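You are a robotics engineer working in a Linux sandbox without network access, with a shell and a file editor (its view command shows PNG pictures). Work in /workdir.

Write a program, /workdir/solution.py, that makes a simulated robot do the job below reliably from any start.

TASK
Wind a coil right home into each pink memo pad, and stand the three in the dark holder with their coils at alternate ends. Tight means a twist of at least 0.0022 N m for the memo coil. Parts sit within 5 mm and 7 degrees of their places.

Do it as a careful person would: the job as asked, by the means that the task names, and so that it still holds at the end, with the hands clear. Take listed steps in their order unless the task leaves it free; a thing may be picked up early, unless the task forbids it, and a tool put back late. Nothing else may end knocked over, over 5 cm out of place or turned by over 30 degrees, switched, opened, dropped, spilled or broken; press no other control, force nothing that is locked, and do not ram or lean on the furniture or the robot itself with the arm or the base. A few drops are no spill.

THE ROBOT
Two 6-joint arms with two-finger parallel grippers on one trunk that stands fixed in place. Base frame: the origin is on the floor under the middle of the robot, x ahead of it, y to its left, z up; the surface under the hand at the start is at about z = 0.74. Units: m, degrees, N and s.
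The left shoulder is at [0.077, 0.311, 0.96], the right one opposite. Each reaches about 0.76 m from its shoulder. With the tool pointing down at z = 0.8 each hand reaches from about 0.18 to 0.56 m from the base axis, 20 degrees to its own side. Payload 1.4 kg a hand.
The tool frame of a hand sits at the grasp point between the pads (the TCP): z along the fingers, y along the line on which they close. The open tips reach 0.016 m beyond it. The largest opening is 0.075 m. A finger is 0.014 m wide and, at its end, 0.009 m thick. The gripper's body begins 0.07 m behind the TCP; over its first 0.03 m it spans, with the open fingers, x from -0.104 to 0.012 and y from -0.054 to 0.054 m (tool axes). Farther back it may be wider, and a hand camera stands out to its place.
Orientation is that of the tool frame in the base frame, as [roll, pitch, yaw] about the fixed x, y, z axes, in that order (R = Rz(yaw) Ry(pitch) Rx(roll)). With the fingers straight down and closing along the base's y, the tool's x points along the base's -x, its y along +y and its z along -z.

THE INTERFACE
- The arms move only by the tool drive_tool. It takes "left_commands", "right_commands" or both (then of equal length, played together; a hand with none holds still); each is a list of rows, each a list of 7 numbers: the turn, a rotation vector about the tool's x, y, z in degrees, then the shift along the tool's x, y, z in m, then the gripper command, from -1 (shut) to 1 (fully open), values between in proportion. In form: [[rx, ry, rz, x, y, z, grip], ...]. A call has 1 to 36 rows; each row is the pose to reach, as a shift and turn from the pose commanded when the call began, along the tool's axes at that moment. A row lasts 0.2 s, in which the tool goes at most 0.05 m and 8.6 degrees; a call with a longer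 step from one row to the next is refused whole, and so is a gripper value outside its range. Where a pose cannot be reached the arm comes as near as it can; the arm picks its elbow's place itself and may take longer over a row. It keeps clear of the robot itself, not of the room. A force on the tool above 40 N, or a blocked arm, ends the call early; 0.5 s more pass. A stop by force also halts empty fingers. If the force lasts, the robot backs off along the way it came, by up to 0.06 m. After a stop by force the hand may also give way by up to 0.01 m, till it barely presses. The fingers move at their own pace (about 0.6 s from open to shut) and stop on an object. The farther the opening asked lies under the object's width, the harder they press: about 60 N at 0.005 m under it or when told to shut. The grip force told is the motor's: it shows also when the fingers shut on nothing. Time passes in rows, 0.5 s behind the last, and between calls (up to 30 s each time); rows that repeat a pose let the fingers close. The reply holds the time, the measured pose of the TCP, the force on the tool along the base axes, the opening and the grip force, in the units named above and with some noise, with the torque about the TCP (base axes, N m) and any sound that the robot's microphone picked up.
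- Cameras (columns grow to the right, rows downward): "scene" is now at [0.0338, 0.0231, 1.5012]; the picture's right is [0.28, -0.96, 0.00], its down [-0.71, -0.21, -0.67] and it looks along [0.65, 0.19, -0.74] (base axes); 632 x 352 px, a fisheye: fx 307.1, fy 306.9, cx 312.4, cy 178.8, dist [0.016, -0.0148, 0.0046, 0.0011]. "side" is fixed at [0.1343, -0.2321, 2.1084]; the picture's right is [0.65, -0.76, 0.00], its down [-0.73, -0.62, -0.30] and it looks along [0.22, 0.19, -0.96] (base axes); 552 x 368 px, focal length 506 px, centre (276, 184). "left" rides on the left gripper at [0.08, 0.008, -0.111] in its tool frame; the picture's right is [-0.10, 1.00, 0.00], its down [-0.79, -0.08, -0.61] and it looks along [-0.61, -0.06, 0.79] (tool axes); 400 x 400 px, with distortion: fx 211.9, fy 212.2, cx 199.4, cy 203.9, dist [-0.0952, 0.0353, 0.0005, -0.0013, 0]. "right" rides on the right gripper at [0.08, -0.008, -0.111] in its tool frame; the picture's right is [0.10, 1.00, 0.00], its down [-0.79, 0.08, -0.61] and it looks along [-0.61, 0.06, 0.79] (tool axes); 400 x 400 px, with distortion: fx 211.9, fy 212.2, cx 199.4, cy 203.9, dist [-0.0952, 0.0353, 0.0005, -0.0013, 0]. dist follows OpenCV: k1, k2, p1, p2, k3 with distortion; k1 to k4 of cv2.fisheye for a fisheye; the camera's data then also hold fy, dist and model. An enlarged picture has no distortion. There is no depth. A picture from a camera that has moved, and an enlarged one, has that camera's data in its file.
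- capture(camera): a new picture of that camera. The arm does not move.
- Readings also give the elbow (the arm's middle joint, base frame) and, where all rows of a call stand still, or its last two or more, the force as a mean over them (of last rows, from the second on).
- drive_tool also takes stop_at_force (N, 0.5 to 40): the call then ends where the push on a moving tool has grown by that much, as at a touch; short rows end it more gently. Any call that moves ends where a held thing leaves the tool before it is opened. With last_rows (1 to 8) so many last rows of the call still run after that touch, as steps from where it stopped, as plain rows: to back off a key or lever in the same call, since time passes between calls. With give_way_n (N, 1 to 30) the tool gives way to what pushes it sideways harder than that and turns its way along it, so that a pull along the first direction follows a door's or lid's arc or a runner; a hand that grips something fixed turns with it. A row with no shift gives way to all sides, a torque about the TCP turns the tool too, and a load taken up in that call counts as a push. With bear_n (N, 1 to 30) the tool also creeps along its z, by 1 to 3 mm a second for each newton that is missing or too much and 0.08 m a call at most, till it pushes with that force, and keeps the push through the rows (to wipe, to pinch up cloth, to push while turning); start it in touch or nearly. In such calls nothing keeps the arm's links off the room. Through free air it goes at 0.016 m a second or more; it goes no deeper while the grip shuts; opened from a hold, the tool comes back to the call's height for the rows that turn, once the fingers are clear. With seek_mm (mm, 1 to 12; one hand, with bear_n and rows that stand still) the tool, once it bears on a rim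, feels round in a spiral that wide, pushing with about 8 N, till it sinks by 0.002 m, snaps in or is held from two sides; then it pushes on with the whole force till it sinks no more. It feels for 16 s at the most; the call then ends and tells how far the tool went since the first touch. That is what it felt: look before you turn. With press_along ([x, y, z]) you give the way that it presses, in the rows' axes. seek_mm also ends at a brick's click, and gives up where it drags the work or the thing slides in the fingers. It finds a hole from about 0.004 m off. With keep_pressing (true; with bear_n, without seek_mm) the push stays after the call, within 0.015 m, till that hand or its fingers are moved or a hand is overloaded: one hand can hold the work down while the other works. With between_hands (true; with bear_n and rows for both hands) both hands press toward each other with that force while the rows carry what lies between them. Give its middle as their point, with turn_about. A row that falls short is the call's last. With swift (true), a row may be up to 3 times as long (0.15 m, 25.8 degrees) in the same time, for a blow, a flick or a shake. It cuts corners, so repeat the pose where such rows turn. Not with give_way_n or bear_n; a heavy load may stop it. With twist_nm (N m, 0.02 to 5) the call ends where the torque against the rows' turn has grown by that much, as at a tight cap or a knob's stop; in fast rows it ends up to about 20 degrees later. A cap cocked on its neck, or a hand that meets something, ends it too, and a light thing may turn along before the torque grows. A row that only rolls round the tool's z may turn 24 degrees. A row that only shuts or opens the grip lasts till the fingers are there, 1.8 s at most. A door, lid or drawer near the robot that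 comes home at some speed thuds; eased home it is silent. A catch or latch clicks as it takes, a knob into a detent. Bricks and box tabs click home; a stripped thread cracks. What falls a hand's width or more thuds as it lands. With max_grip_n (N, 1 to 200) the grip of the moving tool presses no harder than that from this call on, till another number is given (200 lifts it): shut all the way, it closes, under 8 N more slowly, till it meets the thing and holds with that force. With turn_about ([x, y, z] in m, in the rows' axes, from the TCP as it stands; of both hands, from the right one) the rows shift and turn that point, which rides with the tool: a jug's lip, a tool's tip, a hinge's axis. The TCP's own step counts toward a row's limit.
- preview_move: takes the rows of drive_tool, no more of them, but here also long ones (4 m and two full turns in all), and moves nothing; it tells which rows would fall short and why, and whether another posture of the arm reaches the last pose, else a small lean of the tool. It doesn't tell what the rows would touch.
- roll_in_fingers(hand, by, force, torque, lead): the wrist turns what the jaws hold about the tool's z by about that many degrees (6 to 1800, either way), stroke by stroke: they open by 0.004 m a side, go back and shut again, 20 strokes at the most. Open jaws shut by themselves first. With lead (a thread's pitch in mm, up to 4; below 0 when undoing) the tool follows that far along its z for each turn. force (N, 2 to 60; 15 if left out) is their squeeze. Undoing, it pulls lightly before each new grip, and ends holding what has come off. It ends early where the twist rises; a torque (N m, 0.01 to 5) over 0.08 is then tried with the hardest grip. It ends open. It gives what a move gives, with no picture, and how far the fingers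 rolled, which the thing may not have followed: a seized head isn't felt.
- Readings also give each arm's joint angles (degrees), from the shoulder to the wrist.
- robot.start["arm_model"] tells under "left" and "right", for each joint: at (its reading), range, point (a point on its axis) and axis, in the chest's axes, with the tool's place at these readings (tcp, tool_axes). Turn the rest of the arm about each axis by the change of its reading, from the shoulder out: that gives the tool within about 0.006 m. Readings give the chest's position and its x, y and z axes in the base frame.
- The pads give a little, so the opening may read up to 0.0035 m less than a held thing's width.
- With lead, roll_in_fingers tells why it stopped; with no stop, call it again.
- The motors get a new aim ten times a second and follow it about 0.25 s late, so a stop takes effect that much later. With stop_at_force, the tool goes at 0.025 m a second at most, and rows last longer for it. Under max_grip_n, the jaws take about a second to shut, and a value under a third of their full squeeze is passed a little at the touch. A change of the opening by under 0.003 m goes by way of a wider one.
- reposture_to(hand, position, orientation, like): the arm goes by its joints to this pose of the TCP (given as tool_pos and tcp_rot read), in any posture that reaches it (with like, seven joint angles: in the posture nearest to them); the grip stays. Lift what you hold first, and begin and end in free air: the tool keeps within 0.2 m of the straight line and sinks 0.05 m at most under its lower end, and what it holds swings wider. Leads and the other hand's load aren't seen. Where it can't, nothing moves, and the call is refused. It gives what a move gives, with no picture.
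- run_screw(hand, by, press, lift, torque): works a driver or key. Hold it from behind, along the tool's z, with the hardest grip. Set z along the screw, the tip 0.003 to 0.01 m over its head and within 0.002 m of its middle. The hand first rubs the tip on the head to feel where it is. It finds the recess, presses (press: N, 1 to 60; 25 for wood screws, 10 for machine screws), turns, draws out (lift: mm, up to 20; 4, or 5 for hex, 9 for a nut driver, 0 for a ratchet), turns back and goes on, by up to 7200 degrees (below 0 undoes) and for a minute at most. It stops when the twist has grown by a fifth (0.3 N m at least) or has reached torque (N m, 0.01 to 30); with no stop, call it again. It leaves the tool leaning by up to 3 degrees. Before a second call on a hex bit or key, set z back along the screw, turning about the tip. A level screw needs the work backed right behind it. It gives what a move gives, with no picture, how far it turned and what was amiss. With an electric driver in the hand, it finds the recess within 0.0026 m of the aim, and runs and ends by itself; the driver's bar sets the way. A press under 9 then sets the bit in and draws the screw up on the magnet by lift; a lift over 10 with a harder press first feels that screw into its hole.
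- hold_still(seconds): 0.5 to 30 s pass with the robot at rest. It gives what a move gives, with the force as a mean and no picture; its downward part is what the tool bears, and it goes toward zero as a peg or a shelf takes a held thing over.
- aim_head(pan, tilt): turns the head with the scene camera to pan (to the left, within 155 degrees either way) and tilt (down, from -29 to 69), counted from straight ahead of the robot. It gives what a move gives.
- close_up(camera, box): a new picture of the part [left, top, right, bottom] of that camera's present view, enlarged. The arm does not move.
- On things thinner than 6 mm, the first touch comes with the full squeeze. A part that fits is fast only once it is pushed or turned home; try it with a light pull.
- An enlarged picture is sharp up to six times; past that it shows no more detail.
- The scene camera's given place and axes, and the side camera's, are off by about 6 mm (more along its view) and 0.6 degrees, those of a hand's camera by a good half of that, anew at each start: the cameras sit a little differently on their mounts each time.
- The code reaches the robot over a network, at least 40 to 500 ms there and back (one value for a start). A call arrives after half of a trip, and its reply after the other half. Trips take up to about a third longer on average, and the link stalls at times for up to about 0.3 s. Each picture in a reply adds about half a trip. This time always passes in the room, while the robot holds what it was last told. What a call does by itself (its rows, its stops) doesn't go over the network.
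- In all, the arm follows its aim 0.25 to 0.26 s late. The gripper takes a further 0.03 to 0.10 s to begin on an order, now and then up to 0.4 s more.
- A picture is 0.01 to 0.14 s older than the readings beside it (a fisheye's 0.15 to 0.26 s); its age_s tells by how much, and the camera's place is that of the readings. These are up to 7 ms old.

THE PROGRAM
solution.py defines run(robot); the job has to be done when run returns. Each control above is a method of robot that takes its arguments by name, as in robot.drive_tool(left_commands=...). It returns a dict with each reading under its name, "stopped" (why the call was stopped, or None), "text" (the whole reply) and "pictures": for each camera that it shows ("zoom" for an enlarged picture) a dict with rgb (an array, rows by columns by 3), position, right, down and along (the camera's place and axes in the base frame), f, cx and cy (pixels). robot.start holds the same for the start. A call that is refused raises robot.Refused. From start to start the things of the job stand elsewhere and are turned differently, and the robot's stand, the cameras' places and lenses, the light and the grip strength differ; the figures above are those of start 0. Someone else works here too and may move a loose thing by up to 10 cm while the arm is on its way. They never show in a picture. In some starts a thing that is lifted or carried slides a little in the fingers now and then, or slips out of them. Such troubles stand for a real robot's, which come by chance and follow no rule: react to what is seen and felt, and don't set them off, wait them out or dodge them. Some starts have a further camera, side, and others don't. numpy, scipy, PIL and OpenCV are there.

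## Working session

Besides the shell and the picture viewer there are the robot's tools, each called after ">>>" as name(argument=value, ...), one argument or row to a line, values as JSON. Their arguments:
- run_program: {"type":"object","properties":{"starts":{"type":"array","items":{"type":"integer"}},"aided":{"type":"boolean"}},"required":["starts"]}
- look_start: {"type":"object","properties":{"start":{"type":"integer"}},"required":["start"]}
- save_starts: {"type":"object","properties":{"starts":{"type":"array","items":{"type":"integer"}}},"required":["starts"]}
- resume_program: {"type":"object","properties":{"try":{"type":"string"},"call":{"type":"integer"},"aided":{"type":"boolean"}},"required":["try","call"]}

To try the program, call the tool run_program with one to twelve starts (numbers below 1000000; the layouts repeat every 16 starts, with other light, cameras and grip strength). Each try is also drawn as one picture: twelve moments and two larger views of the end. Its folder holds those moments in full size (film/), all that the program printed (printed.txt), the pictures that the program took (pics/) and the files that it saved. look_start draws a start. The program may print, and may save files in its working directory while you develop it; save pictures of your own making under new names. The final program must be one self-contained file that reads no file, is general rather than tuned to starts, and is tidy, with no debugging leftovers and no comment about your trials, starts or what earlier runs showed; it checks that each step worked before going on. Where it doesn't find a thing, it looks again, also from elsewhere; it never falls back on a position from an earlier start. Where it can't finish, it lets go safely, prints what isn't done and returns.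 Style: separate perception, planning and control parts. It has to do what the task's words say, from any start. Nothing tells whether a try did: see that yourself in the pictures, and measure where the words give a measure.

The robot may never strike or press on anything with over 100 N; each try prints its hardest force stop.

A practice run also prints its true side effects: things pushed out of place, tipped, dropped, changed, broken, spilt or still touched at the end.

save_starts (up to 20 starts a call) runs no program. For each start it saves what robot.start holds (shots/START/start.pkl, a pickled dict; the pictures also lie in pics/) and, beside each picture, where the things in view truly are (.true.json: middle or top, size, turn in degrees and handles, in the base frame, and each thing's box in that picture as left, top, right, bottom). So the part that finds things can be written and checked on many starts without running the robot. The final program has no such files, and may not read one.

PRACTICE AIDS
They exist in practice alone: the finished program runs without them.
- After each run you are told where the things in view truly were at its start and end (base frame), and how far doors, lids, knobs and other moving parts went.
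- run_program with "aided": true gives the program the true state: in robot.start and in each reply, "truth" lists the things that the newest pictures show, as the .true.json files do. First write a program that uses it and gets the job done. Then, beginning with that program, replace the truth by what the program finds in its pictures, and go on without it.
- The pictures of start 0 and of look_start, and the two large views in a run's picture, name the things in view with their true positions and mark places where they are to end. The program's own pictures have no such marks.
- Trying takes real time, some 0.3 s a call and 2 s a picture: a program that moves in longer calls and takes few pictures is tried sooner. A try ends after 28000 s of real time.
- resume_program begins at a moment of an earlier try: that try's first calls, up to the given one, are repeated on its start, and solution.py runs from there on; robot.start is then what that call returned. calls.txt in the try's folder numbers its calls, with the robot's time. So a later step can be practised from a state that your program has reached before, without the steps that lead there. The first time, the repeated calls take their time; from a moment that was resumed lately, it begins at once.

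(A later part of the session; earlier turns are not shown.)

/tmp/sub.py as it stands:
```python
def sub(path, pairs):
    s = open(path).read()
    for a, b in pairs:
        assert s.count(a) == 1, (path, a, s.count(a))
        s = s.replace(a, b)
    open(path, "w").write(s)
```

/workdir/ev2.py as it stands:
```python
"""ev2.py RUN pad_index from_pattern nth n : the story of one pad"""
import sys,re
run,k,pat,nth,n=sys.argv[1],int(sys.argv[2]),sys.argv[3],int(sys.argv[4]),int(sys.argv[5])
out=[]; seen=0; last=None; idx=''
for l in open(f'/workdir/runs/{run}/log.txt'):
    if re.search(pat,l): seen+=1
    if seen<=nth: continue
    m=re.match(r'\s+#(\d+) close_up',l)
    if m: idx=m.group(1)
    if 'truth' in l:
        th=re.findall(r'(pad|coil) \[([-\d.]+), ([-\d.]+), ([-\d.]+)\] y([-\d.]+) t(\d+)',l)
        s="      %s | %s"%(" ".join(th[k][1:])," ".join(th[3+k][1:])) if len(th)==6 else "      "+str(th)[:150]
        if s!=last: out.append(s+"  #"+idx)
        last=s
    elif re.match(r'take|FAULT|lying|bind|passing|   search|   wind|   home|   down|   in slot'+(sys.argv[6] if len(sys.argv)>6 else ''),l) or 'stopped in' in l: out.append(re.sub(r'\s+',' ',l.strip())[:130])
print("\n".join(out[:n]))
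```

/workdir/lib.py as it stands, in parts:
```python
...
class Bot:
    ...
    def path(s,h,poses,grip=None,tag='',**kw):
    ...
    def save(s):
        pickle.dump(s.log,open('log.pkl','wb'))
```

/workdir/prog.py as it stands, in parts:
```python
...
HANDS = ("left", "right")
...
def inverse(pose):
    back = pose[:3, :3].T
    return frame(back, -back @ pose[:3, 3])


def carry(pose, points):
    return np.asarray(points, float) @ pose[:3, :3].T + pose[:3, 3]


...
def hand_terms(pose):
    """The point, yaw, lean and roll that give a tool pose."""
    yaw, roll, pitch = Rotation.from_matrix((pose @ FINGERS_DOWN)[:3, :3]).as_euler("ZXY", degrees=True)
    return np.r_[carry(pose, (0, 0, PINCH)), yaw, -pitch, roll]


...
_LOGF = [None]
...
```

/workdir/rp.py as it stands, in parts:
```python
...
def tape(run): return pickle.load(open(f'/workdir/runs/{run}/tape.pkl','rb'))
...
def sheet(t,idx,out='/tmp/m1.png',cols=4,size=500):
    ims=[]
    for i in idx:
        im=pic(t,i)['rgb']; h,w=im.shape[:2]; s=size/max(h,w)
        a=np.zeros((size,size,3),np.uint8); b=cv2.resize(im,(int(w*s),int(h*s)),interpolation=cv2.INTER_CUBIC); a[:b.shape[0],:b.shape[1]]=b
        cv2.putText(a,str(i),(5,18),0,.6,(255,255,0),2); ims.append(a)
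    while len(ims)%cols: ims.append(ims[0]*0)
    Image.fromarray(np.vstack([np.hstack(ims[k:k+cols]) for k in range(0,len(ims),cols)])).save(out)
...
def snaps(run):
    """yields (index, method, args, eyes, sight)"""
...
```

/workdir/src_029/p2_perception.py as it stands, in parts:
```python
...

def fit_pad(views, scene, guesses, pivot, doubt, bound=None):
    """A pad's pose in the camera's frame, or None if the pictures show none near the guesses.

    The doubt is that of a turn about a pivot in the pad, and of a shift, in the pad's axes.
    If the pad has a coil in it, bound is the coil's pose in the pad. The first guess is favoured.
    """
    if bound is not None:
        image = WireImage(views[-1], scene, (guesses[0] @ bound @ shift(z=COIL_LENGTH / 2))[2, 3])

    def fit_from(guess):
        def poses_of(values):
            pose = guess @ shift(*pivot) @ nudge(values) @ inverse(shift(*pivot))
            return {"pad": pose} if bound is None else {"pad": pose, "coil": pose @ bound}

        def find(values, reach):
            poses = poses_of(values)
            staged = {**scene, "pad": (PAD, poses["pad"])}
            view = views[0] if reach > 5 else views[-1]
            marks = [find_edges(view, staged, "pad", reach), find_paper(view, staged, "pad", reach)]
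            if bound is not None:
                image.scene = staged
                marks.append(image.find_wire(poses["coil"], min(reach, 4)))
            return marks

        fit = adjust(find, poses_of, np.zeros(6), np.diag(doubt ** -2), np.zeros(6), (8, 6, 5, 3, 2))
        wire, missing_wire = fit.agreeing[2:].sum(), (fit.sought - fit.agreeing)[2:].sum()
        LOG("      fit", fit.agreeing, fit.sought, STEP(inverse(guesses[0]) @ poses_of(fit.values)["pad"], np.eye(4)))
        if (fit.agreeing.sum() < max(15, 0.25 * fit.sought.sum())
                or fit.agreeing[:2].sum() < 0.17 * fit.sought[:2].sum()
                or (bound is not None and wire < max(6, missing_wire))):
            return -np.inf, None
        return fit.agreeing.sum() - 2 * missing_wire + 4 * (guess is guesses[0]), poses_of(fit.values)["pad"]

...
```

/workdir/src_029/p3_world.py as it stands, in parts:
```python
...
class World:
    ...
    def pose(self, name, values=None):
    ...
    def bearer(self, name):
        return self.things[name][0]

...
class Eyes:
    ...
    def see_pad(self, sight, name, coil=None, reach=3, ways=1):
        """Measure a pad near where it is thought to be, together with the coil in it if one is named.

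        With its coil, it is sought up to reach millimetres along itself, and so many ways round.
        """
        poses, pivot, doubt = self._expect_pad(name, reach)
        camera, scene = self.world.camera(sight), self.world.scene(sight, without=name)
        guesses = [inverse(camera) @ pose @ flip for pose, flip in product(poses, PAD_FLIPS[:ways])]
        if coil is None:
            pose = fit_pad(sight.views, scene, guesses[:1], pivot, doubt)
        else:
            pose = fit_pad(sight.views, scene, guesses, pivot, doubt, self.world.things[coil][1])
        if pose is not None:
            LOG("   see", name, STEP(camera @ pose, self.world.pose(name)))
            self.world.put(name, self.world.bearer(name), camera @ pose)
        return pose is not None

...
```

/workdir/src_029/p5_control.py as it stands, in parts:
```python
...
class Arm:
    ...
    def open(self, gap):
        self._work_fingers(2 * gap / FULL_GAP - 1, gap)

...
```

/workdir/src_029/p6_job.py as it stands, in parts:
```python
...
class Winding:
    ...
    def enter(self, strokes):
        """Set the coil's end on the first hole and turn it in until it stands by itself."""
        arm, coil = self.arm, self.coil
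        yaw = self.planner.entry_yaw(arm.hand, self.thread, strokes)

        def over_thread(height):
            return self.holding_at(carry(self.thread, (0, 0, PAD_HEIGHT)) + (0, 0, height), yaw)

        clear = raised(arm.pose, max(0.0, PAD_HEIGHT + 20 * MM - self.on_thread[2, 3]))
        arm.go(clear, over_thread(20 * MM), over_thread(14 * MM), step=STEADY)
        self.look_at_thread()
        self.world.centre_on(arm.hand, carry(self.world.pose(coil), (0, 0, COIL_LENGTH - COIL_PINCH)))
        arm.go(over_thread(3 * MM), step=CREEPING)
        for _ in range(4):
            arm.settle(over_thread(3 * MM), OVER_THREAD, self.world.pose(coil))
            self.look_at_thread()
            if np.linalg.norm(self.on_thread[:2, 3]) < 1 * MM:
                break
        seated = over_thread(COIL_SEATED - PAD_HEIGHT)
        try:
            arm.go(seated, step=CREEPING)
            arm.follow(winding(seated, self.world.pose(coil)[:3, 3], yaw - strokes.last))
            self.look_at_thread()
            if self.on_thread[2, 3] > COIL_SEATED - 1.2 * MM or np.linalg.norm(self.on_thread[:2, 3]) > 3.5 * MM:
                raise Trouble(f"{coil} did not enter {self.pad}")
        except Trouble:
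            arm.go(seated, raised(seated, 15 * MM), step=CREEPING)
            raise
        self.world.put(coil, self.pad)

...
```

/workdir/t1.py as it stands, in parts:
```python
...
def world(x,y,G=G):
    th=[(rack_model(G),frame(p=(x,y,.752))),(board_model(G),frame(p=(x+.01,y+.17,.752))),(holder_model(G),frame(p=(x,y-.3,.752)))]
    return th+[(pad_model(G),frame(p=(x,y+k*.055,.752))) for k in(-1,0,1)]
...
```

```bash
cd /workdir; python3 ev2.py 029_start44 2 "bind coil 3" 0 60 '|   coil on|   centre_on|   see coil' | cut -c1-120
```

```text
bind coil 3 pad 3 Strokes(lean=15, first=80, last=-120)
      0.515 0.085 0.781 0.0 0 | 0.575 0.2 0.79 -90.0 0  #288
see coil 3 deg [ 0.6 -0.79 10. ] mm [-1.54 -0.39 1.56]
      0.515 0.085 0.781 0.0 0 | 0.578 0.2 0.878 -90.0 1  #295
see coil 3 deg [-0.64 -0.09 -0.01] mm [-0.68 -0.6 -0.67]
      0.515 0.085 0.781 0.0 0 | 0.472 0.088 0.857 -70.0 1  #298
see coil 3 deg [0.05 0.04 0. ] mm [-0.02 0.06 -0.14]
coil on thread deg [ 0.78 0.49 29.8 ] mm [ 0.52 3.39 67.47]
centre_on left [0.13]
      0.515 0.085 0.781 0.0 0 | 0.473 0.086 0.851 -70.0 1  #301
see coil 3 deg [ 0.03 -0.04 0. ] mm [-0.01 0.01 -0. ]
coil on thread deg [ 0.12 -0.02 29.88] mm [ 1.37 0.93 61.85]
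      0.515 0.085 0.781 0.0 0 | 0.472 0.084 0.85 -70.0 1  #308
see coil 3 deg [0.04 0.02 0. ] mm [-0.05 0.04 0.01]
coil on thread deg [ 0.12 0.01 29.86] mm [ 0.45 -1. 60.77]
see coil 3 deg [-0.05 0.11 0. ] mm [ 0.07 0.04 -0.16]
coil on thread deg [ 0.08 0.17 29.88] mm [ 0.48 -0.94 60.69]
see coil 3 deg [0.03 0.02 0. ] mm [-0.01 0.01 0. ]
coil on thread deg [ 0.16 0.23 29.86] mm [ 0.53 -0.76 60.29]
      0.516 0.085 0.783 -1.0 0 | 0.472 0.085 0.844 131.0 0  #323
see coil 3 deg [-0.07 0.21 0. ] mm [-0.05 0.05 0.1 ]
coil on thread deg [ -0.62 -0.16 -129.17] mm [ 0.66 1.07 54.85]
bind coil 3 pad 3 Strokes(lean=15, first=80, last=-120)
      0.516 0.085 0.781 -1.0 0 | 0.473 0.085 0.86 -69.0 0  #327
see coil 3 deg [ 0.11 -0.04 0. ] mm [ 0.1 0.14 -0.04]
coil on thread deg [ 0.46 -0.29 30.16] mm [ 0.56 -0.09 70.71]
centre_on left [0.12]
      0.516 0.085 0.781 -1.0 0 | 0.473 0.085 0.85 -69.0 0  #333
see coil 3 deg [ 0.06 -0. 0. ] mm [-0.07 -0.03 0.09]
coil on thread deg [ 0.31 -0.29 30.09] mm [ 0.95 -0.15 61.25]
      0.516 0.085 0.781 -1.0 0 | 0.477 0.086 0.848 133.0 0  #337
see coil 3 deg [0.11 0.04 0. ] mm [0.05 0.18 0.16]
coil on thread deg [ -0.18 -0.82 -129.1 ] mm [ 4.58 0.65 58.44]
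bind coil 3 pad 3 Strokes(lean=15, first=80, last=-120)
      0.516 0.085 0.781 0.0 0 | 0.474 0.087 0.859 -68.0 1  #341
see coil 3 deg [-0.08 0.08 0. ] mm [-0.03 -0.11 -0.11]
coil on thread deg [ 0.45 0.24 29.73] mm [ 1.4 2.05 69.77]
centre_on left [0.06]
      0.516 0.085 0.781 0.0 0 | 0.473 0.086 0.849 -68.0 0  #346
see coil 3 deg [ 0.08 -0.02 0. ] mm [-0.01 0.08 0.04]
coil on thread deg [ 0.09 -0.15 29.48] mm [ 1.14 1.61 59.89]
      0.516 0.085 0.781 0.0 0 | 0.472 0.084 0.851 -68.0 0  #350
see coil 3 deg [-0.09 -0.02 0. ] mm [ 0.04 -0.04 -0.05]
coil on thread deg [-0.06 -0.23 29.43] mm [ 0.35 -0.34 61.99]
      0.516 0.085 0.782 -1.0 0 | 0.472 0.085 0.843 132.0 0  #354
see coil 3 deg [-0.07 0.07 10. ] mm [-0.1 -0.19 0.04]
coil on thread deg [ -0.32 -0.02 -119.38] mm [ 0.04 0.21 53.71]
      0.516 0.085 0.781 -1.0 0 | 0.472 0.086 0.842 132.0 0  #357
see coil 3 deg [-0.31 0.02 0. ] mm [-0.34 -0.49 -0.64]
coil on thread deg [ -0.54 -0.33 -119.38] mm [-0.3 -0.28 53.08]
      0.516 0.085 0.781 0.0 0 | 0.472 0.085 0.829 -136.0 0  #371
see coil 3 deg [ 0.02 -0.22 -50. ] mm [ 0.43 0.62 -0.58]
coil on thread deg [ -0.36 0.13 -49.38] mm [ 0.09 0.23 39.99]
wind 2423 1795 200
      0.516 0.085 0.781 -1.0 0 | 0.472 0.085 0.816 -33.0 0  #385
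see coil 3 deg [ 0.01 -0.01 0. ] mm [-0.15 -0.22 -0.59]
coil on thread deg [-0.07 0.38 70.62] mm [-0.12 -0.05 26.91]
wind 1795 1167 200
      0.516 0.085 0.781 -1.0 0 | 0.472 0.085 0.803 74.0 0  #399
see coil 3 deg [ 0.12 -0.21 -20. ] mm [ 0.02 0.07 -0.83]
```

```bash
cd /workdir; awk '/bind coil 3/{n++} n>=1' runs/029_start44/log.txt | grep -E "drive|#3.. close|coil on|see pad" | sed -n 9,62p | cut -c1-150; python3 rp.py 029_start44 320 323 337 354
```

```text
   see pad 3 deg [-0.06  0.04  0.01] mm [ 0.09 -0.37 -0.06]
   coil on thread deg [ 0.78  0.49 29.8 ] mm [ 0.52  3.39 67.47]
      drive left 6 deg [0.05 0.17 0.11] mm [0.37 0.14 0.05] [-0.8  0.6 -0.8] 0.0138 
      #301 close_up {'camera': 'left', 'box': [140, 105, 261, 226]}
   see pad 3 deg [0.02 0.03 0.06] mm [-0.05  0.1   0.  ]
   coil on thread deg [ 0.12 -0.02 29.88] mm [ 1.37  0.93 61.85]
      drive left 2 deg [0.12 0.23 0.04] mm [ 0.1  -0.1  -0.24] [ 1.3 -0.1  0.6] 0.0138 
      drive left 2 deg [0.05 0.17 0.01] mm [ 0.91 -0.42  0.22] [-0.8  0.7  0.2] 0.0138 
      drive left 2 deg [0.05 0.17 0.11] mm [ 1.09  0.43 -0.54] [ 1.  -0.4 -0.2] 0.0138 
      drive left 2 deg [0.05 0.31 0.04] mm [ 0.5   0.29 -1.68] [-0.8 -0.7 -0.2] 0.0138 
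      drive left 2 deg [0.05 0.17 0.11] mm [ 0.96  0.36 -1.85] [-0.3  1.7  0. ] 0.0138 
      #308 close_up {'camera': 'left', 'box': [140, 106, 262, 227]}
   see pad 3 deg [ 0.02 -0.03 -0.09] mm [ 0.07 -0.01  0.  ]
   coil on thread deg [ 0.12  0.01 29.86] mm [ 0.45 -1.   60.77]
      drive left 2 deg [0.05 0.17 0.21] mm [ 1.65  0.32 -1.39] [ 1.  -0.5  0.1] 0.0138 
      #311 close_up {'camera': 'left', 'box': [139, 105, 261, 227]}
   see pad 3 deg [ 0.03 -0.01  0.  ] mm [-0.    0.06  0.01]
   coil on thread deg [ 0.08  0.17 29.88] mm [ 0.48 -0.94 60.69]
      drive left 2 deg [0.12 0.37 0.28] mm [ 0.51  0.71 -2.24] [ 1.2 -0.3  0. ] 0.0138 
      drive left 2 deg [0.05 0.17 0.21] mm [ 0.33  0.96 -1.72] [ 0.4 -0.1 -0.9] 0.0138 
      drive left 2 deg [-0.02  0.11  0.17] mm [ 0.44 -0.03 -0.55] [-0.4  0.8 -1.2] 0.0138 
      drive left 2 deg [-0.02  0.11  0.27] mm [ 0.76 -0.16  0.39] [ 0.7 -0.5  0.1] 0.0138 
      drive left 2 deg [-0.02  0.11  0.27] mm [ 1.44 -0.49  0.03] [0.8 0.  0.8] 0.0138 
      drive left 2 deg [0.05 0.17 0.21] mm [ 1.59 -0.1  -0.82] [ 0.7 -0.9  0.4] 0.0138 
      #319 close_up {'camera': 'left', 'box': [139, 105, 261, 227]}
   see pad 3 deg [-0.05  0.01  0.06] mm [-0.01  0.01 -0.01]
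   coil on thread deg [ 0.16  0.23 29.86] mm [ 0.53 -0.76 60.29]
      drive left 4 deg [0.03 0.01 0.17] mm [ 0.69 -0.43  0.36] [ 1.4 -0.7  4. ] 0.0138 
      drive left 23 deg [-0.06  0.25  0.38] mm [-1.1  -0.43  1.02] [-2.2  0.  -0.9] 0.0138 
      #323 close_up {'camera': 'left', 'box': [153, 103, 278, 228]}
   see pad 3 deg [ 0.21 -0.07 -0.6 ] mm [ 0.34 -1.62  0.08]
   coil on thread deg [  -0.62   -0.16 -129.17] mm [ 0.66  1.07 54.85]
      drive left 31 deg [-0.01  0.04 -0.14] mm [-0.06 -0.28 -0.23] [ 0.3  0.5 -1. ] 0.0138 
      drive left 4 deg [ 0.06 -0.12  0.  ] mm [ 0.89  1.57 -0.33] [ 0.   0.1 -0.3] 0.0138 
      #327 close_up {'camera': 'left', 'box': [134, 97, 264, 228]}
   see pad 3 deg [-0.38  0.12 -0.02] mm [ 0.56  1.58 -0.06]
   coil on thread deg [ 0.46 -0.29 30.16] mm [ 0.56 -0.09 70.71]
      drive left 7 deg [ 0.25 -0.23 -0.11] mm [0.61 0.36 0.99] [ 0.3 -0.6  0.1] 0.0138 
      drive left 2 deg [ 0.33 -0.17 -0.17] mm [0.94 0.79 0.99] [-0.4 -0.5  0.8] 0.0138 
      drive left 2 deg [ 0.33 -0.17 -0.17] mm [1.31 1.28 0.99] [ 0.2 -0.2  0.6] 0.0138 
      drive left 2 deg [ 0.32 -0.17 -0.27] mm [1.28 0.77 0.39] [-1.1  1.1 -0.6] 0.0138 
      #333 close_up {'camera': 'left', 'box': [139, 105, 261, 226]}
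   see pad 3 deg [ 0.2  -0.05 -0.  ] mm [ 0.04  0.2  -0.  ]
   coil on thread deg [ 0.31 -0.29 30.09] mm [ 0.95 -0.15 61.25]
      drive left 4 deg [ 0.38 -0.19 -0.11] mm [1.35 0.41 2.01] [-1.4  0.2  2.7] 0.0138 
      drive left 23 deg [-0.29 -0.09  0.26] mm [ 1.23 -0.76  4.18] [-2.4  0.5  2.6] 0.0139 
      #337 close_up {'camera': 'left', 'box': [152, 104, 275, 227]}
   see pad 3 deg [ 0.31 -0.1  -0.32] mm [ 0.31 -0.07  0.03]
   coil on thread deg [  -0.18   -0.82 -129.1 ] mm [ 4.58  0.65 58.44]
      drive left 31 deg [ 0.28  0.05 -0.04] mm [ 1.13  0.56 -1.16] [-0.1  0.3 -0.7] 0.0139 
      drive left 4 deg [0.16 0.05 0.05] mm [ 1.47  1.06 -0.48] [ 1.1 -0.7 -0.1] 0.0139 
      #341 close_up {'camera': 'left', 'box': [133, 97, 264, 228]}
   see pad 3 deg [-0.34  0.1   0.97] mm [-0.22  0.44 -0.04]
   coil on thread deg [ 0.45  0.24 29.73] mm [ 1.4   2.05 69.77]Traceback (most recent call last):
  File "/workdir/rp.py", line 41, in <module>
    if __name__=='__main__': main()
                             ~~~~^^
  File "/workdir/rp.py", line 25, in main
    if len(sys.argv)>2: sheet(t,[int(a) for a in sys.argv[2:]])
                        ~~~~~^^^^^^^^^^^^^^^^^^^^^^^^^^^^^^^^^^
  File "/workdir/rp.py", line 12, in sheet
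    im=pic(t,i)['rgb']; h,w=im.shape[:2]; s=size/max(h,w)
       ~~~^^^^^
  File "/workdir/rp.py", line 8, in pic
    r=prog._unpack(t[i][2]); return list(r['pictures'].values())[0]
                                    ~~~~~~~~~~~~~~~~~~~~~~~~~~~~^^^
IndexError: list index out of range
```

View /tmp/m1.png

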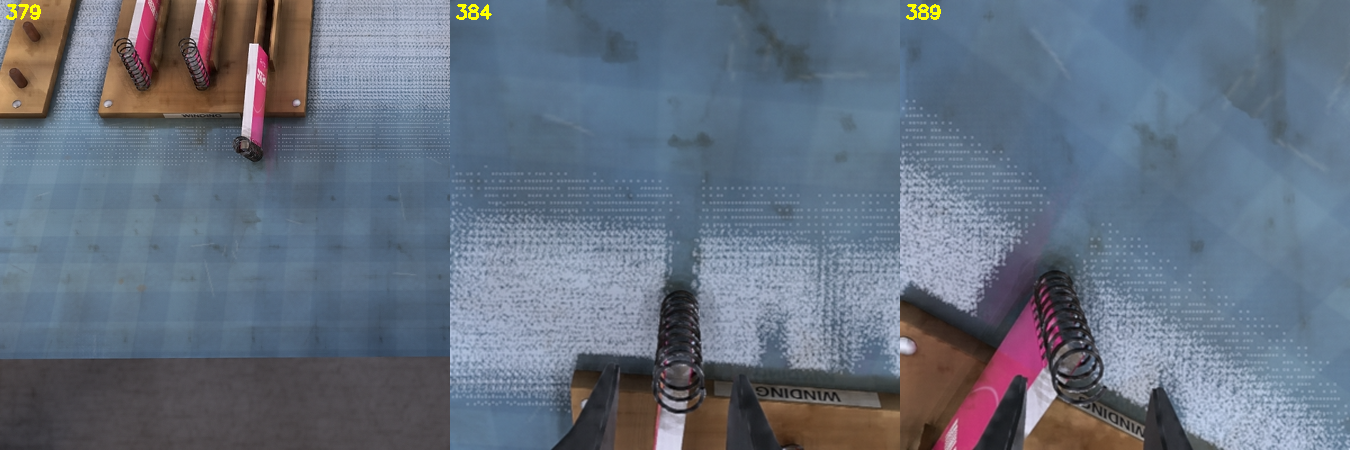

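```bash
cd /workdir; cat > /tmp/q.py <<'EOF'
import glob,re,numpy as np
rows=[]
for f in sorted(glob.glob('runs/02[0-9]*/log.txt')+glob.glob('runs/019*/log.txt')):
    L=open(f).read().splitlines(); st=0; pre=None; tr=None; k=0
    for i,l in enumerate(L):
        m=re.match(r'bind coil (\d)',l)
        if m: k=int(m.group(1))-1
        if 'truth' in l: tr=l
        if 'centre_on left' in l or (st==0 and False): st=1; n=0
        m=re.match(r'\s+drive left (\d+) ',l)
        if m and st==1 and int(m.group(1))>=12: st=2; dl=l
        if re.match(r'take|bind',l): st=0
        if 'coil on thread' in l:
            v=np.array(re.findall(r'-?\d+\.\d*',l),float)
            if st==1: pre=v
            if st==2:
                st=0
                nxt=next((x for x in L[i+1:] if re.match(r'bind|   wind',x)),'')
                pz=None
                if tr:
                    th=re.findall(r'(pad|coil) \[([-\d.]+), ([-\d.]+), ([-\d.]+)\]',tr)
                    if len(th)==6: pz=(float(th[k][3]),float(th[3+k][3]))
                rows.append((f.split('/')[1],k,nxt.startswith('   wind'),np.hypot(*v[3:5]),v[5],pre[3:6],pz))
print(len(rows))
z=np.array([r[4] for r in rows if r[2]]); print('ok z pct',np.percentile(z,[0,5,50,95,99,100])); xy=np.array([r[3] for r in rows if r[2]]); print('xy',np.percentile(xy,[50,95,99,100]))
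for r in rows:
    if not r[2] or r[4]>54.1: print(r[0],r[1],r[2],'%.1f %.1f'%r[3:5],r[5],r[6])
p=np.array([r[5] for r in rows]); print(p.mean(0),p.std(0))
EOF
python3 /tmp/q.py
```

```text
254
ok z pct [52.18   52.42   52.92   53.7975 54.4265 54.51  ]
xy [0.37509989 0.85338907 1.15198669 1.34182711]
019_start12 0 True 0.2 54.4 [ 0.26  0.93 59.37] (0.783, 0.845)
019_start23 2 True 0.7 54.5 [ 0.32 -0.8  61.01] (0.782, 0.843)
020_start33 0 False 2.0 53.2 [-0.12 -0.31 60.21] (0.781, 0.843)
020_start35 0 False 0.5 52.7 [ 0.73 -0.48 61.1 ] (0.781, 0.842)
021_start40 0 False 8.7 51.7 [-9.89 -0.17 61.11] (0.781, 0.842)
021_start43 0 False 6.8 58.0 [ 5.08  0.58 60.89] (0.781, 0.848)
021_start44 0 True 0.3 54.2 [-0.25 -0.19 57.22] (0.783, 0.844)
021_start44 2 False 4.5 58.9 [ 0.44 -0.15 60.89] (0.781, 0.848)
021_start44 2 True 0.7 54.5 [-0.11  0.29 62.3 ] (0.782, 0.843)
027_start12 0 True 0.2 54.4 [-0.16  0.15 58.12] (0.783, 0.844)
027_start12 2 True 0.8 54.4 [-0.39  0.33 59.53] (0.782, 0.843)
028_start23 2 False 6.4 58.8 [ 0.71  0.15 60.72] (0.781, 0.848)
029_start44 2 False 1.3 54.9 [ 0.53 -0.76 60.29] (0.783, 0.844)
029_start44 2 False 4.6 58.4 [ 0.95 -0.15 61.25] (0.781, 0.848)
[-1.61811024e-02 -6.18897638e-02  6.08592126e+01] [0.89392657 0.54539768 0.76760657]
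```

```bash
cd /workdir; sed -i 's/if self.on_thread\[2, 3\] > COIL_SEATED - 1.2 \* MM or/if self.on_thread[2, 3] > COIL_SEATED or/' src/p6_job.py; grep -n "> COIL_SEATED" src/p6_job.py; for a in "33 1 FAULT 2" "47 1 FAULT 2" "44 2 FAULT 1"; do set -- $a; echo == $1; python3 ev2.py 029_start$1 $2 $3 $4 22 '|   see pad' | cut -c1-125; done
```

```text
102:            if self.on_thread[2, 3] > COIL_SEATED or np.linalg.norm(self.on_thread[:2, 3]) > 3.5 * MM:
== 33
FAULT slip pad 2 20 25 [ 0.44 -0.27 0.82 -0.31 20.26 -0.14]
      0.356 -0.012 0.821 -80.0 28 | 0.348 0.031 0.81 -151.0 28  #617
down [ 0.08 -0.82 18.14]
      0.366 -0.024 0.769 -70.0 0 | 0.352 0.018 0.78 -139.0 0  #626
search pad 2 [358.87 -27.32 736.39] -69.0 True
see pad 2 deg [ 0.08 -0.11 -1.81] mm [ 1.79 1.21 -0.8 ]
take pad 2 right [ 0. 0. 0.04 180. 20. 0. ]
see pad 2 deg [0.25 0.29 0.12] mm [-0.48 0.66 0.65]
      0.376 -0.267 0.821 -179.0 0 | 0.42 -0.266 0.832 113.0 0  #641
see pad 2 deg [-0.44 -0.17 0.54] mm [-0.78 -0.31 1.16]
      0.521 -0.27 0.821 -180.0 0 | 0.566 -0.27 0.832 112.0 0  #644
      0.522 -0.27 0.821 180.0 0 | 0.566 -0.271 0.832 112.0 0  #646
      0.352 0.022 0.82 -80.0 1 | 0.344 0.065 0.831 -148.0 1  #650
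see pad 2 deg [0.33 0.29 0.32] mm [-0.78 0.89 -0.97]
down [-0.36 0.61 0.38]
      0.352 0.024 0.769 -80.0 0 | 0.345 0.067 0.78 -149.0 0  #666
search pad 2 [346.15 20.61 736.47] -81.0 True
see pad 2 deg [-0.07 0.08 0.6 ] mm [-0.03 0.18 -0.57]
take pad 2 right [ 0. 0. 0.04 180. 20. 0. ]
see pad 2 deg [0.23 0.05 0.11] mm [-0.38 0.25 1.23]
      0.376 -0.267 0.821 -179.0 0 | 0.42 -0.266 0.833 112.0 0  #680
      0.519 -0.269 0.821 -180.0 0 | 0.563 -0.269 0.833 111.0 0  #683
== 47
FAULT slip pad 2 20 23 [ 0.42 -0.13 0.83 -1.49 20.01 -0.07]
      0.439 -0.121 0.8 -180.0 1 | 0.482 -0.12 0.812 114.0 1  #548
search pad 2 [ 430.06 -129.25 754.86] 0.0 True
see pad 2 deg [ -0.62 1.55 178.92] mm [ 6.22 -3.16 -0. ]
take pad 2 right [ 0. 0. 0.04 180. 20. 0. ]
search pad 2 [ 431.64 -129.7 754.7 ] 0.0 True
see pad 2 deg [ -0.45 1.47 178.9 ] mm [ 4.31 -2.93 0.04]
take pad 2 right [ 0. 0. 0.04 180. 20. 0. ]
see pad 2 deg [ 0.53 0.07 -0.4 ] mm [-6.73 4.55 0.08]
      0.325 -0.125 0.834 180.0 1 | 0.369 -0.125 0.846 112.0 1  #583
      0.465 -0.118 0.837 -180.0 1 | 0.508 -0.118 0.849 111.0 1  #586
      0.305 0.015 0.835 -79.0 0 | 0.296 0.059 0.847 -149.0 0  #592
      0.301 0.018 0.836 -78.0 1 | 0.293 0.061 0.848 -148.0 1  #610
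      0.301 0.019 0.835 -78.0 1 | 0.292 0.062 0.847 -148.0 1  #630
== 44
FAULT tip pad 3 0.9127711124747037 -20
      0.321 -0.001 0.746 -59.0 90 | 0.289 0.031 0.747 -59.0 90  #510
search pad 3 [345.87 24.65 748.45] -57.0 False
take pad 3 right [ 0. 0. 0.04 -0. 10. 0. ]
search pad 3 [345.87 24.65 748.88] -57.0 False
take pad 3 right [ 0. 0. 0.04 -0. 10. 0. ]
search pad 3 [345.87 26.15 748.98] -57.0 False
take pad 3 right [ 0. 0. 0.04 -0. 10. 0. ]
search pad 3 [345.87 26.15 748.96] -57.0 False
take pad 3 right [ 0. 0. 0.04 -0. 10. 0. ]
```

```bash
cd /workdir; awk '/#642 |#643 /{p=1} p' runs/029_start33/log.txt | grep -v truth | head -40 | cut -c1-140; echo; awk '/FAULT tip pad 3/{p=1} p' runs/029_start44/log.txt | grep -v -E "truth|drive" | head -40 | cut -c1-140; python3 - <<'EOF'
import rp, numpy as np
from PIL import Image
t=rp.tape('029_start33'); rp.sheet(t,[641,644],'/tmp/a.png',cols=2,size=450)
t=rp.tape('029_start44'); rp.sheet(t,[510,511],'/tmp/b.png',cols=2,size=450)
Image.fromarray(np.hstack([np.array(Image.open(f)) for f in ('/tmp/a.png','/tmp/b.png')])).save('/tmp/m1.png')
EOF
```

```text
      #643 capture {'camera': 'right'}
      #644 close_up {'camera': 'right', 'box': [102, 78, 313, 288]}
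   observe right 182 276 deg [0.06 0.06 0.09] mm [-0.34  0.63  1.05]
      fit [46 72  3] [54 86  6] deg [0.2  0.25 0.36] mm [-0.29  0.05 -0.06]
      fit [46 73  0] [54 88  0] deg [ 0.33 -0.42  0.41] mm [-0.7  -0.03 -1.4 ]
      fit [47 72  0] [54 89  0] deg [ 0.39 -0.78  0.46] mm [-0.96 -0.1  -2.21]
      fit [46 71  0] [57 91  0] deg [ 0.46 -1.16  0.51] mm [-1.27 -0.17 -3.1 ]
      fit [48 65  0] [60 95  0] deg [ 0.81 -3.14  1.05] mm [ 0.72 -0.26 -5.18]
      fit [46 34  0] [64 95  0] deg [ 0.89 -3.21  1.23] mm [  0.13  -0.43 -11.05]
      fit [46 71  3] [54 86  6] deg [0.2  0.22 0.37] mm [-0.2   0.05  0.04]
      fit [45 71  1] [53 88  2] deg [ 0.3  -0.26  0.4 ] mm [-0.66 -0.02 -1.12]
      fit [46 72  0] [56 89  0] deg [ 0.38 -0.78  0.44] mm [-0.99 -0.09 -2.15]
      fit [46 73  0] [56 90  0] deg [ 0.45 -1.1   0.49] mm [-1.28 -0.17 -2.97]
      fit [46 74  0] [57 92  0] deg [ 0.54 -1.46  0.55] mm [-1.61 -0.24 -3.9 ]
      fit [47 74  0] [57 94  0] deg [ 0.67 -1.81  0.63] mm [-2.08 -0.33 -5.08]
      fit [45 37  0] [60 93  8] deg [ 0.6  -1.03  0.26] mm [ -5.47  -0.56 -10.37]
      fit [45 71  2] [55 87  3] deg [ 0.29 -0.36  0.38] mm [-0.56  0.   -1.05]
      fit [45 71  2] [55 87  3] deg [ 0.29 -0.33  0.39] mm [-0.39  0.02 -0.9 ]
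      fit [45 71  2] [54 88  3] deg [ 0.31 -0.28  0.42] mm [-0.52 -0.01 -1.07]
      fit [47 73  0] [55 88  0] deg [ 0.34 -0.43  0.42] mm [-0.68 -0.03 -1.49]
      fit [48 74  0] [56 89  0] deg [ 0.41 -0.84  0.47] mm [-0.95 -0.11 -2.37]
      fit [49 68  0] [60 95  0] deg [ 0.83 -3.31  1.14] mm [ 1.49 -0.21 -4.92]
      fit [39 32  0] [65 95  0] deg [ 0.75 -2.54  1.42] mm [  1.11  -0.42 -12.1 ]
      fit [45 71  0] [54 85  1] deg [0.13 0.63 0.34] mm [0.12 0.12 0.91]
      #645 capture {'camera': 'right'}
      #646 close_up {'camera': 'right', 'box': [101, 77, 312, 288]}
   observe right 187 280 deg [ 0.01  0.04 -0.01] mm [0.   0.1  0.19]
      fit [44 77  4] [55 87  6] deg [ 0.21 -0.17  0.35] mm [-0.34 -0.01 -0.6 ]
      fit [44 77  0] [55 88  0] deg [ 0.3  -0.52  0.4 ] mm [-0.65 -0.07 -1.46]
      fit [45 75  0] [56 89  0] deg [ 0.36 -0.81  0.45] mm [-0.91 -0.13 -2.18]
      fit [46 76  0] [56 91  0] deg [ 0.43 -1.07  0.51] mm [-1.2  -0.2  -2.94]
      fit [46 74  0] [55 92  0] deg [ 0.53 -1.4   0.57] mm [-1.58 -0.28 -3.9 ]
      fit [38 32  0] [65 95  0] deg [ 0.8  -2.95  1.31] mm [  0.17  -0.53 -11.94]
      fit [44 75  0] [55 85  0] deg [0.16 0.1  0.32] mm [-0.16  0.04 -0.05]
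      fit [44 77  0] [55 88  0] deg [ 0.29 -0.5   0.39] mm [-0.64 -0.06 -1.37]
      fit [45 77  0] [56 89  0] deg [ 0.35 -0.81  0.44] mm [-0.9  -0.13 -2.11]
      fit [46 77  0] [56 90  0] deg [ 0.42 -1.09  0.49] mm [-1.19 -0.19 -2.88]
      fit [46 74  0] [56 92  0] deg [ 0.51 -1.35  0.56] mm [-1.52 -0.27 -3.7 ]
      fit [46 72  0] [56 94  0] deg [ 0.62 -1.78  0.64] mm [-2.06 -0.39 -5.01]
      fit [49 64  0] [59 93  1] deg [ 0.8  -2.95  0.57] mm [-2.68 -0.44 -7.08]

FAULT tip pad 3 0.9127711124747037 -20
      #509 capture {'camera': 'scene'}
      #510 close_up {'camera': 'scene', 'box': [237, 178, 374, 316]}
   search pad 3 [345.87  24.65 748.45] -57.0 False
      #511 close_up {'camera': 'scene', 'box': [273, 212, 350, 288]}
      fit [97 32 22] [115  58  62] deg [ 0.26  0.31 -1.82] mm [-0.62 -3.45 -0.25]
      fit [95 34  0] [115  58  32] deg [  0.21  -0.01 178.21] mm [-0.6  -3.36 -0.17]
      fit [96 34 35] [115  58  95] deg [179.8   -3.38  -0.2 ] mm [-0.61 -2.48 58.07]
      fit [95 32  0] [115  58  22] deg [  -2.77 -179.84    0.05] mm [-0.45 -3.4  57.8 ]
      fit [95 31 22] [115  58  62] deg [ 0.27  0.31 -1.88] mm [-0.65 -3.32 -0.2 ]
      fit [95 34  0] [115  58  32] deg [  0.21  -0.01 178.22] mm [-0.6  -3.34 -0.17]
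      fit [95 33 36] [115  58  97] deg [179.73  -3.52  -0.19] mm [-0.67 -2.18 58.16]
      fit [95 30  0] [115  58  22] deg [  -2.79 -179.85    0.01] mm [-0.47 -3.34 57.83]
      fit [96 30 22] [115  58  63] deg [ 0.29  0.32 -1.89] mm [-0.64 -3.36 -0.22]
      fit [95 34  0] [115  58  32] deg [  0.21  -0.03 178.24] mm [-0.59 -3.41 -0.19]
      fit [95 34 35] [115  58  97] deg [179.73  -3.44  -0.18] mm [-0.65 -2.29 58.12]
      fit [95 30  0] [115  58  22] deg [  -2.79 -179.85    0.01] mm [-0.46 -3.39 57.82]
take pad 3 right [ 0.    0.    0.04 -0.   10.    0.  ]
      #515 capture {'camera': 'right'}
      #516 close_up {'camera': 'right', 'box': [133, 53, 289, 209]}
   observe right 122 146 deg [ 0.11 -0.09 -0.14] mm [-0.13 -1.19  1.04]
      fit [7 7 0] [108  95  29] deg [ 0.3  -0.05 -8.55] mm [-1.64 -4.8  -0.38]
      fit [10  6  1] [110  95  22] deg [-0.49 -0.36 -7.22] mm [-1.32 -4.29 -0.28]
      fit [7 6 0] [109  95  26] deg [ 0.04  0.09 -4.1 ] mm [-1.21 -1.46 -0.18]
      fit [4 8 3] [99 95 32] deg [  0.18   0.11 -11.18] mm [ 1.57 -6.08  0.16]
      fit [4 1 4] [109  95  21] deg [  0.27  -0.   -12.07] mm [ 9.78 -2.63 -0.1 ]
      fit [7 7 0] [108  95  29] deg [ 0.3  -0.05 -8.55] mm [-1.64 -4.8  -0.38]
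      fit [4 3 0] [64 52  0] deg [ 0.33  0.02 -1.  ] mm [-38.95  -1.43  -0.02]
      fit [15  0  0] [73 53  0] deg [-0.08  0.01 -2.92] mm [-38.72   5.83   0.05]
      fit [5 3 0] [63 52  0] deg [ 0.05 -0.04 -2.  ] mm [-38.38  -2.04  -0.47]
      fit [7 2 0] [66 53  0] deg [ 0.02 -0.07 -2.33] mm [-38.4   -2.14  -0.62]
      fit [4 6 4] [88 72 19] deg [0.56 0.07 2.37] mm [-22.76   0.62  -0.54]
      fit [4 5 0] [107  95  22] deg [-0.2  -0.11 -2.64] mm [-13.92  -3.48  -0.18]
      fit [10  6  1] [110  95  22] deg [-0.49 -0.36 -7.22] mm [-1.32 -4.29 -0.28]
      fit [7 6 0] [109  95  26] deg [ 0.04  0.09 -4.1 ] mm [-1.21 -1.46 -0.18]
      fit [4 8 3] [99 95 32] deg [  0.18   0.11 -11.18] mm [ 1.57 -6.08  0.16]
      fit [4 1 4] [109  95  21] deg [  0.27  -0.   -12.07] mm [ 9.78 -2.63 -0.1 ]
      fit [4 1 4] [93 81 23] deg [  0.46  -0.09 -20.42] mm [ 8.2  -8.94 -0.53]
      fit [5 0 0] [92 72 19] deg [  0.37  -0.3  -25.88] mm [ 14.87 -12.43  -0.52]
      fit [0 2 0] [93 87  0] deg [ 0.08  0.   -2.01] mm [26.79 -5.87 -0.03]
```

View /tmp/m1.png

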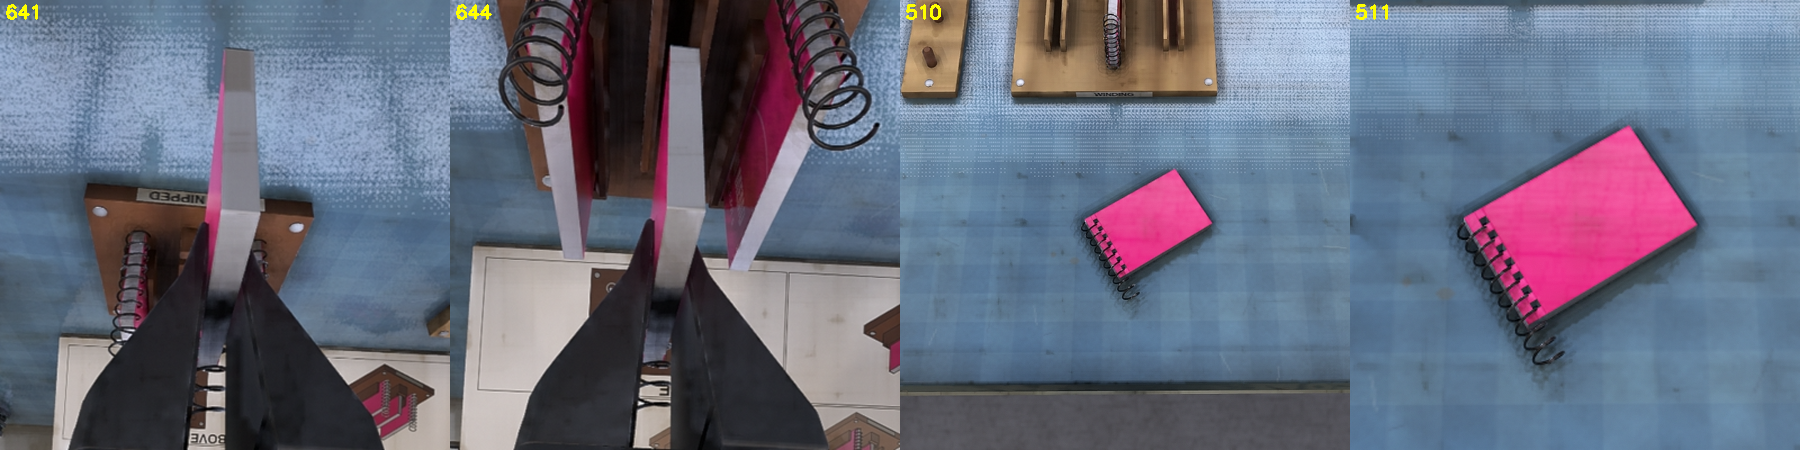

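```bash
cd /workdir; cat > /tmp/q.py <<'EOF'
import glob,re,numpy as np,collections
st=collections.defaultdict(list)
for f in sorted(glob.glob('runs/02[0-9]*/log.txt')):
    grip=None; fits=[]
    def flush():
        global fits
        if len(fits)>=21 and grip: 
            b=max(fits[:21],key=lambda x:x[0][2]); st[grip].append((b[0][2],b[1][2],f.split('/')[1]))
        fits=[]
    for l in open(f):
        m=re.match(r'take pad \d (\w+) \[(.*)\]',l)
        if m: v=np.array(m.group(2).split(),float); grip=(m.group(1),abs(round(v[3])),round(v[4]))
        m=re.match(r'\s+fit \[(.*?)\] \[(.*?)\]',l)
        if m:
            a,b=(list(map(int,g.split())) for g in m.groups())
            if len(a)==3: fits.append((a,b))
        else:
            if len(fits) in (21,): flush()
            fits=[]
for g,v in sorted(st.items()):
    w=np.array([x[0] for x in v]); print(g,len(w),np.percentile(w,[0,5,25,50,100]),collections.Counter(x[2] for x in v if x[0]<8).most_common(8))
EOF
python3 /tmp/q.py
```

```text
('left', 0, 10) 82 [ 48.   81.   85.   87.5 100. ] []
('left', 0, 15) 8 [ 86.    88.45  95.25  99.   107.  ] []
('left', 0, 20) 1 [138. 138. 138. 138. 138.] []
('right', 0, 10) 494 [27. 58. 66. 79. 96.] []
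('right', 0, 15) 8 [ 92.    93.75  97.75 101.5  105.  ] []
('right', 0, 20) 13 [ 73.   78.4  86.   99.  125. ] []
('right', 0, 25) 51 [ 96.  100.5 113.5 118.  147. ] []
('right', 180, 10) 99 [ 5.   9.9 15.  17.  44. ] [('021_start40', 4)]
('right', 180, 20) 151 [ 0.  3.  7.  9. 23.] [('029_start33', 16), ('029_start47', 6), ('027_start13', 4), ('028_start18', 4), ('028_start20', 4), ('028_start19', 2), ('028_start31', 2), ('027_start12', 1)]
```

```bash
cd /workdir; cat > /tmp/ed.py <<'EOF'
import sys; sys.path.insert(0,'/tmp')
from sub import sub
sub('src/p2_perception.py',[
('''def fit_pad(views, scene, guesses, pivot, doubt, bound=None):''','''def fit_pad(views, scene, guesses, pivot, doubt, bound=None, held=False):'''),
('''    If the pad has a coil in it, bound is the coil's pose in the pad. The first guess is favoured.
''','''    If the pad has a coil in it, bound is the coil's pose in the pad; some of its wire has to show,
    unless the pad is held, when the fingers may hide it. The first guess is favoured.
'''),
('''(bound is not None and wire < max(6, missing_wire))):''','''(bound is not None and wire + 6 * held < max(6, missing_wire))):'''),
])
sub('src/p3_world.py',[
('''            pose = fit_pad(sight.views, scene, guesses, pivot, doubt, self.world.things[coil][1])
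''','''            pose = fit_pad(sight.views, scene, guesses, pivot, doubt, self.world.things[coil][1],
                           self.world.bearer(name) in HANDS)
''')])
EOF
python3 /tmp/ed.py; ./dv.sh; cat > inhand.py <<'EOF'
"""inhand.py RUN... : in-hand fits with the reversed grip against the truth"""
import sys, rp, prog, io, numpy as np
from prog import *
for run in sys.argv[1:]:
    out=[]
    for i,m,a,make in rp.snaps(run):
        if m!='see_pad' or a[0]!='pad 2': continue
        eyes,sight,truth=make(); w=eyes.world
        if w.bearer('pad 2')!='right' or truth is None or sight.camera!='right': continue
        rel=inverse(w.pose('pad 2'))@w.pose('right')
        if abs(hand_terms(rel)[3])<90: continue
        pads=[x for x in truth if 'pad' in x['name']]
        if len(pads)!=3: continue
        prog._LOGF[0]=io.StringIO()
        t0=np.array(rp.tape(run)[0][2]['truth'][1]['centre']) if not out else t0
        bias=w.pose('holder')[:3,3]-(t0+(0,-0.3,-0.029))
        before=carry(w.pose('pad 2'),(0,0,.029))-bias-pads[1]['centre']
        ok=eyes.see_pad(sight,*a)
        e=carry(w.pose('pad 2'),(0,0,.029))-bias-pads[1]['centre']
        out.append("%s%d,%d,%d"%('' if ok else 'X',*np.rint(e*1e3)))
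    print(run[:3],run[9:],' '.join(out),flush=True)
EOF
ls -d runs/029* | sed 's/runs.//' | xargs -P2 -n1 python3 inhand.py
```

```text
029 32 0,-3,-1 0,0,0 0,1,0 0,0,0 1,0,-1
029 34 1,3,0 1,0,-1 1,0,0 1,0,0 1,1,0
029 35 1,0,0 0,0,0 1,0,0 1,0,0 1,0,0
029 33 X-5,36,0 0,1,1 2,0,-2 0,0,0 2,1,0 1,1,-1 0,0,0 1,0,0 1,1,0 3,2,-4 2,1,-3 2,1,-2 2,1,0 0,1,-1 2,1,-3 0,0,0 0,4,-5
029 36 0,1,0 1,0,0 1,0,0 1,0,0
029 39 
029 37 0,-3,0 0,0,0 1,0,0 0,0,0 0,1,0 0,0,1 0,0,0
029 44 
029 45 -1,-1,0 0,1,-1 0,0,0 1,1,0
029 42 -3,-2,1 0,1,0 -2,1,1 -1,0,0 -2,0,0 -2,0,1 -2,0,0 -1,0,0
029 46 3,-1,-6 2,0,-4 3,1,-5 2,1,-5
029 47 4,6,-4 3,1,-4 4,1,-6 2,8,-6 3,7,-5 2,7,-5
```

```bash
cd /workdir; python3 ev2.py 029_start46 1 "take pad 2" 1 24 '|   see pad|   ends|   entry' | cut -c1-110; awk '/take pad 2 right/{n++} n>=1' runs/029_start46/log.txt | grep -E "fit |see pad|take" | awk '/take/{c=0} {c++; if (c>7 && c<30) print}' | tail -23 | cut -c1-110
```

```text
take pad 2 right [ 0. 0. 0.04 180. 20. 0. ]
      0.348 0.017 0.769 -81.0 0 | 0.342 0.061 0.78 -152.0 0  #493
see pad 2 deg [ 0.24 0.54 -0.27] mm [-0.12 2.28 0.67]
FAULT slip pad 2 6 24 [ 0.36 -0.04 0.83 64.51 19.75 -0.11]
      0.355 -0.031 0.769 -110.0 0 | 0.37 0.01 0.78 179.0 0  #507
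search pad 2 [353.19 -25.81 742.37] 72.0 True
see pad 2 deg [ -0.23 -0.16 178.99] mm [ 1.91 -0.4 -0.72]
take pad 2 right [ 0. 0. 0.04 180. 20. 0. ]
see pad 2 deg [ 0.23 0.24 -0.07] mm [-0.03 0.55 0.28]
      0.369 -0.164 0.817 -179.0 2 | 0.414 -0.163 0.827 110.0 2  #521
see pad 2 deg [-0.07 1.69 0.11] mm [-2.29 0.63 -3.07]
      0.52 -0.17 0.818 -180.0 1 | 0.564 -0.17 0.829 110.0 1  #524
see pad 2 deg [-0.06 0.28 -0.02] mm [-0.25 -0.13 0.19]
      0.52 -0.17 0.808 -180.0 0 | 0.564 -0.17 0.819 110.0 0  #527
see pad 2 deg [-0.01 0.01 0.08] mm [-0.03 0.03 -0.25]
ends [-27.08 0.03 26.95 39.92 0.24 27.31]
entry [-5.18 -0.23 8.1 ] [-0.26 -0.01 0.19]
      0.52 -0.171 0.789 -180.0 0 | 0.564 -0.17 0.8 110.0 0  #531
see pad 2 deg [ 0.08 -0.17 0.07] mm [ 1.07 0.25 -0.79]
down [-3.13 -0.4 -0.78]
      0.516 -0.17 0.781 -180.0 0 | 0.56 -0.17 0.792 110.0 0  #541
see pad 2 deg [-0.09 -0.1 -0.29] mm [-1.57 -0.94 0.73]
in slot deg [-0.03 0.03 -0.11] mm [-1.54 0.51 -0.06]
bind coil 1 pad 1 Strokes(lean=15, first=90, last=-100)
      fit [78 56 45] [110  58  49] deg [ -0.28   0.32 179.  ] mm [ 0.25 -2.09 -0.81]
      fit [33 33  3] [59 84 10] deg [-0.06 -1.16 -0.06] mm [ 2.77 -0.22 -1.88]
      fit [34 37 11] [55 88 13] deg [-0.   -1.71  0.05] mm [ 2.48 -0.36 -2.91]
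      fit [35 38 13] [55 88 15] deg [-0.04 -1.74  0.13] mm [ 2.44 -0.43 -2.94]
      fit [35 41 13] [55 88 15] deg [-0.05 -1.69  0.13] mm [ 2.27 -0.46 -3.08]
      fit [33 56  0] [57 94  0] deg [ 0.14 -3.09  0.43] mm [ 1.12 -0.84 -6.6 ]
      fit [28 11  0] [63 95  0] deg [ 0.44 -2.72  1.  ] mm [  0.47  -1.33 -14.59]
      fit [28 27  6] [54 90 12] deg [-0.17  2.69  0.49] mm [ 3.5  -0.4   2.35]
      fit [30 32  2] [54 89  6] deg [-0.21  2.84  0.54] mm [ 3.14 -0.52  1.87]
      fit [33 41  9] [56 87 11] deg [-0.03 -1.59  0.14] mm [ 2.29 -0.46 -3.04]
      fit [37 37 13] [55 88 15] deg [-0.03 -1.68  0.16] mm [ 2.27 -0.46 -3.09]
      fit [33 57  0] [57 93  0] deg [ 0.11 -3.18  0.42] mm [ 1.24 -0.84 -6.41]
      fit [32 60  0] [57 94  0] deg [ 0.03 -3.52  0.52] mm [ 0.51 -1.18 -8.04]
      fit [31 56  0] [58 95  6] deg [ 0.31 -4.19  0.59] mm [ 0.08 -1.11 -9.41]
      fit [31 30 10] [56 74 26] deg [-0.75  1.87 -1.48] mm [-1.25  0.27  2.03]
      fit [33 30  4] [57 85 16] deg [-0.07 -0.87 -0.15] mm [ 3.1  -0.08 -1.05]
      fit [37 36  9] [55 88 11] deg [-0.01 -1.7   0.09] mm [ 2.53 -0.37 -2.87]
      fit [35 39  9] [56 86 12] deg [-0.01 -1.66  0.07] mm [ 2.49 -0.37 -2.89]
      fit [33 49  4] [57 91 10] deg [ 0.1  -2.23  0.28] mm [ 1.7  -0.6  -4.86]
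      fit [36 53  0] [57 92  0] deg [ 0.11 -2.7   0.36] mm [ 1.54 -0.71 -5.54]
      fit [26 22  0] [63 95  0] deg [ 0.36 -3.78  1.06] mm [  2.62  -1.14 -12.05]
      fit [28 25  9] [60 76 24] deg [-0.01  1.69 -0.89] mm [4.43 0.87 3.24]
   see pad 2 deg [-0.07  1.69  0.11] mm [-2.29  0.63 -3.07]
```

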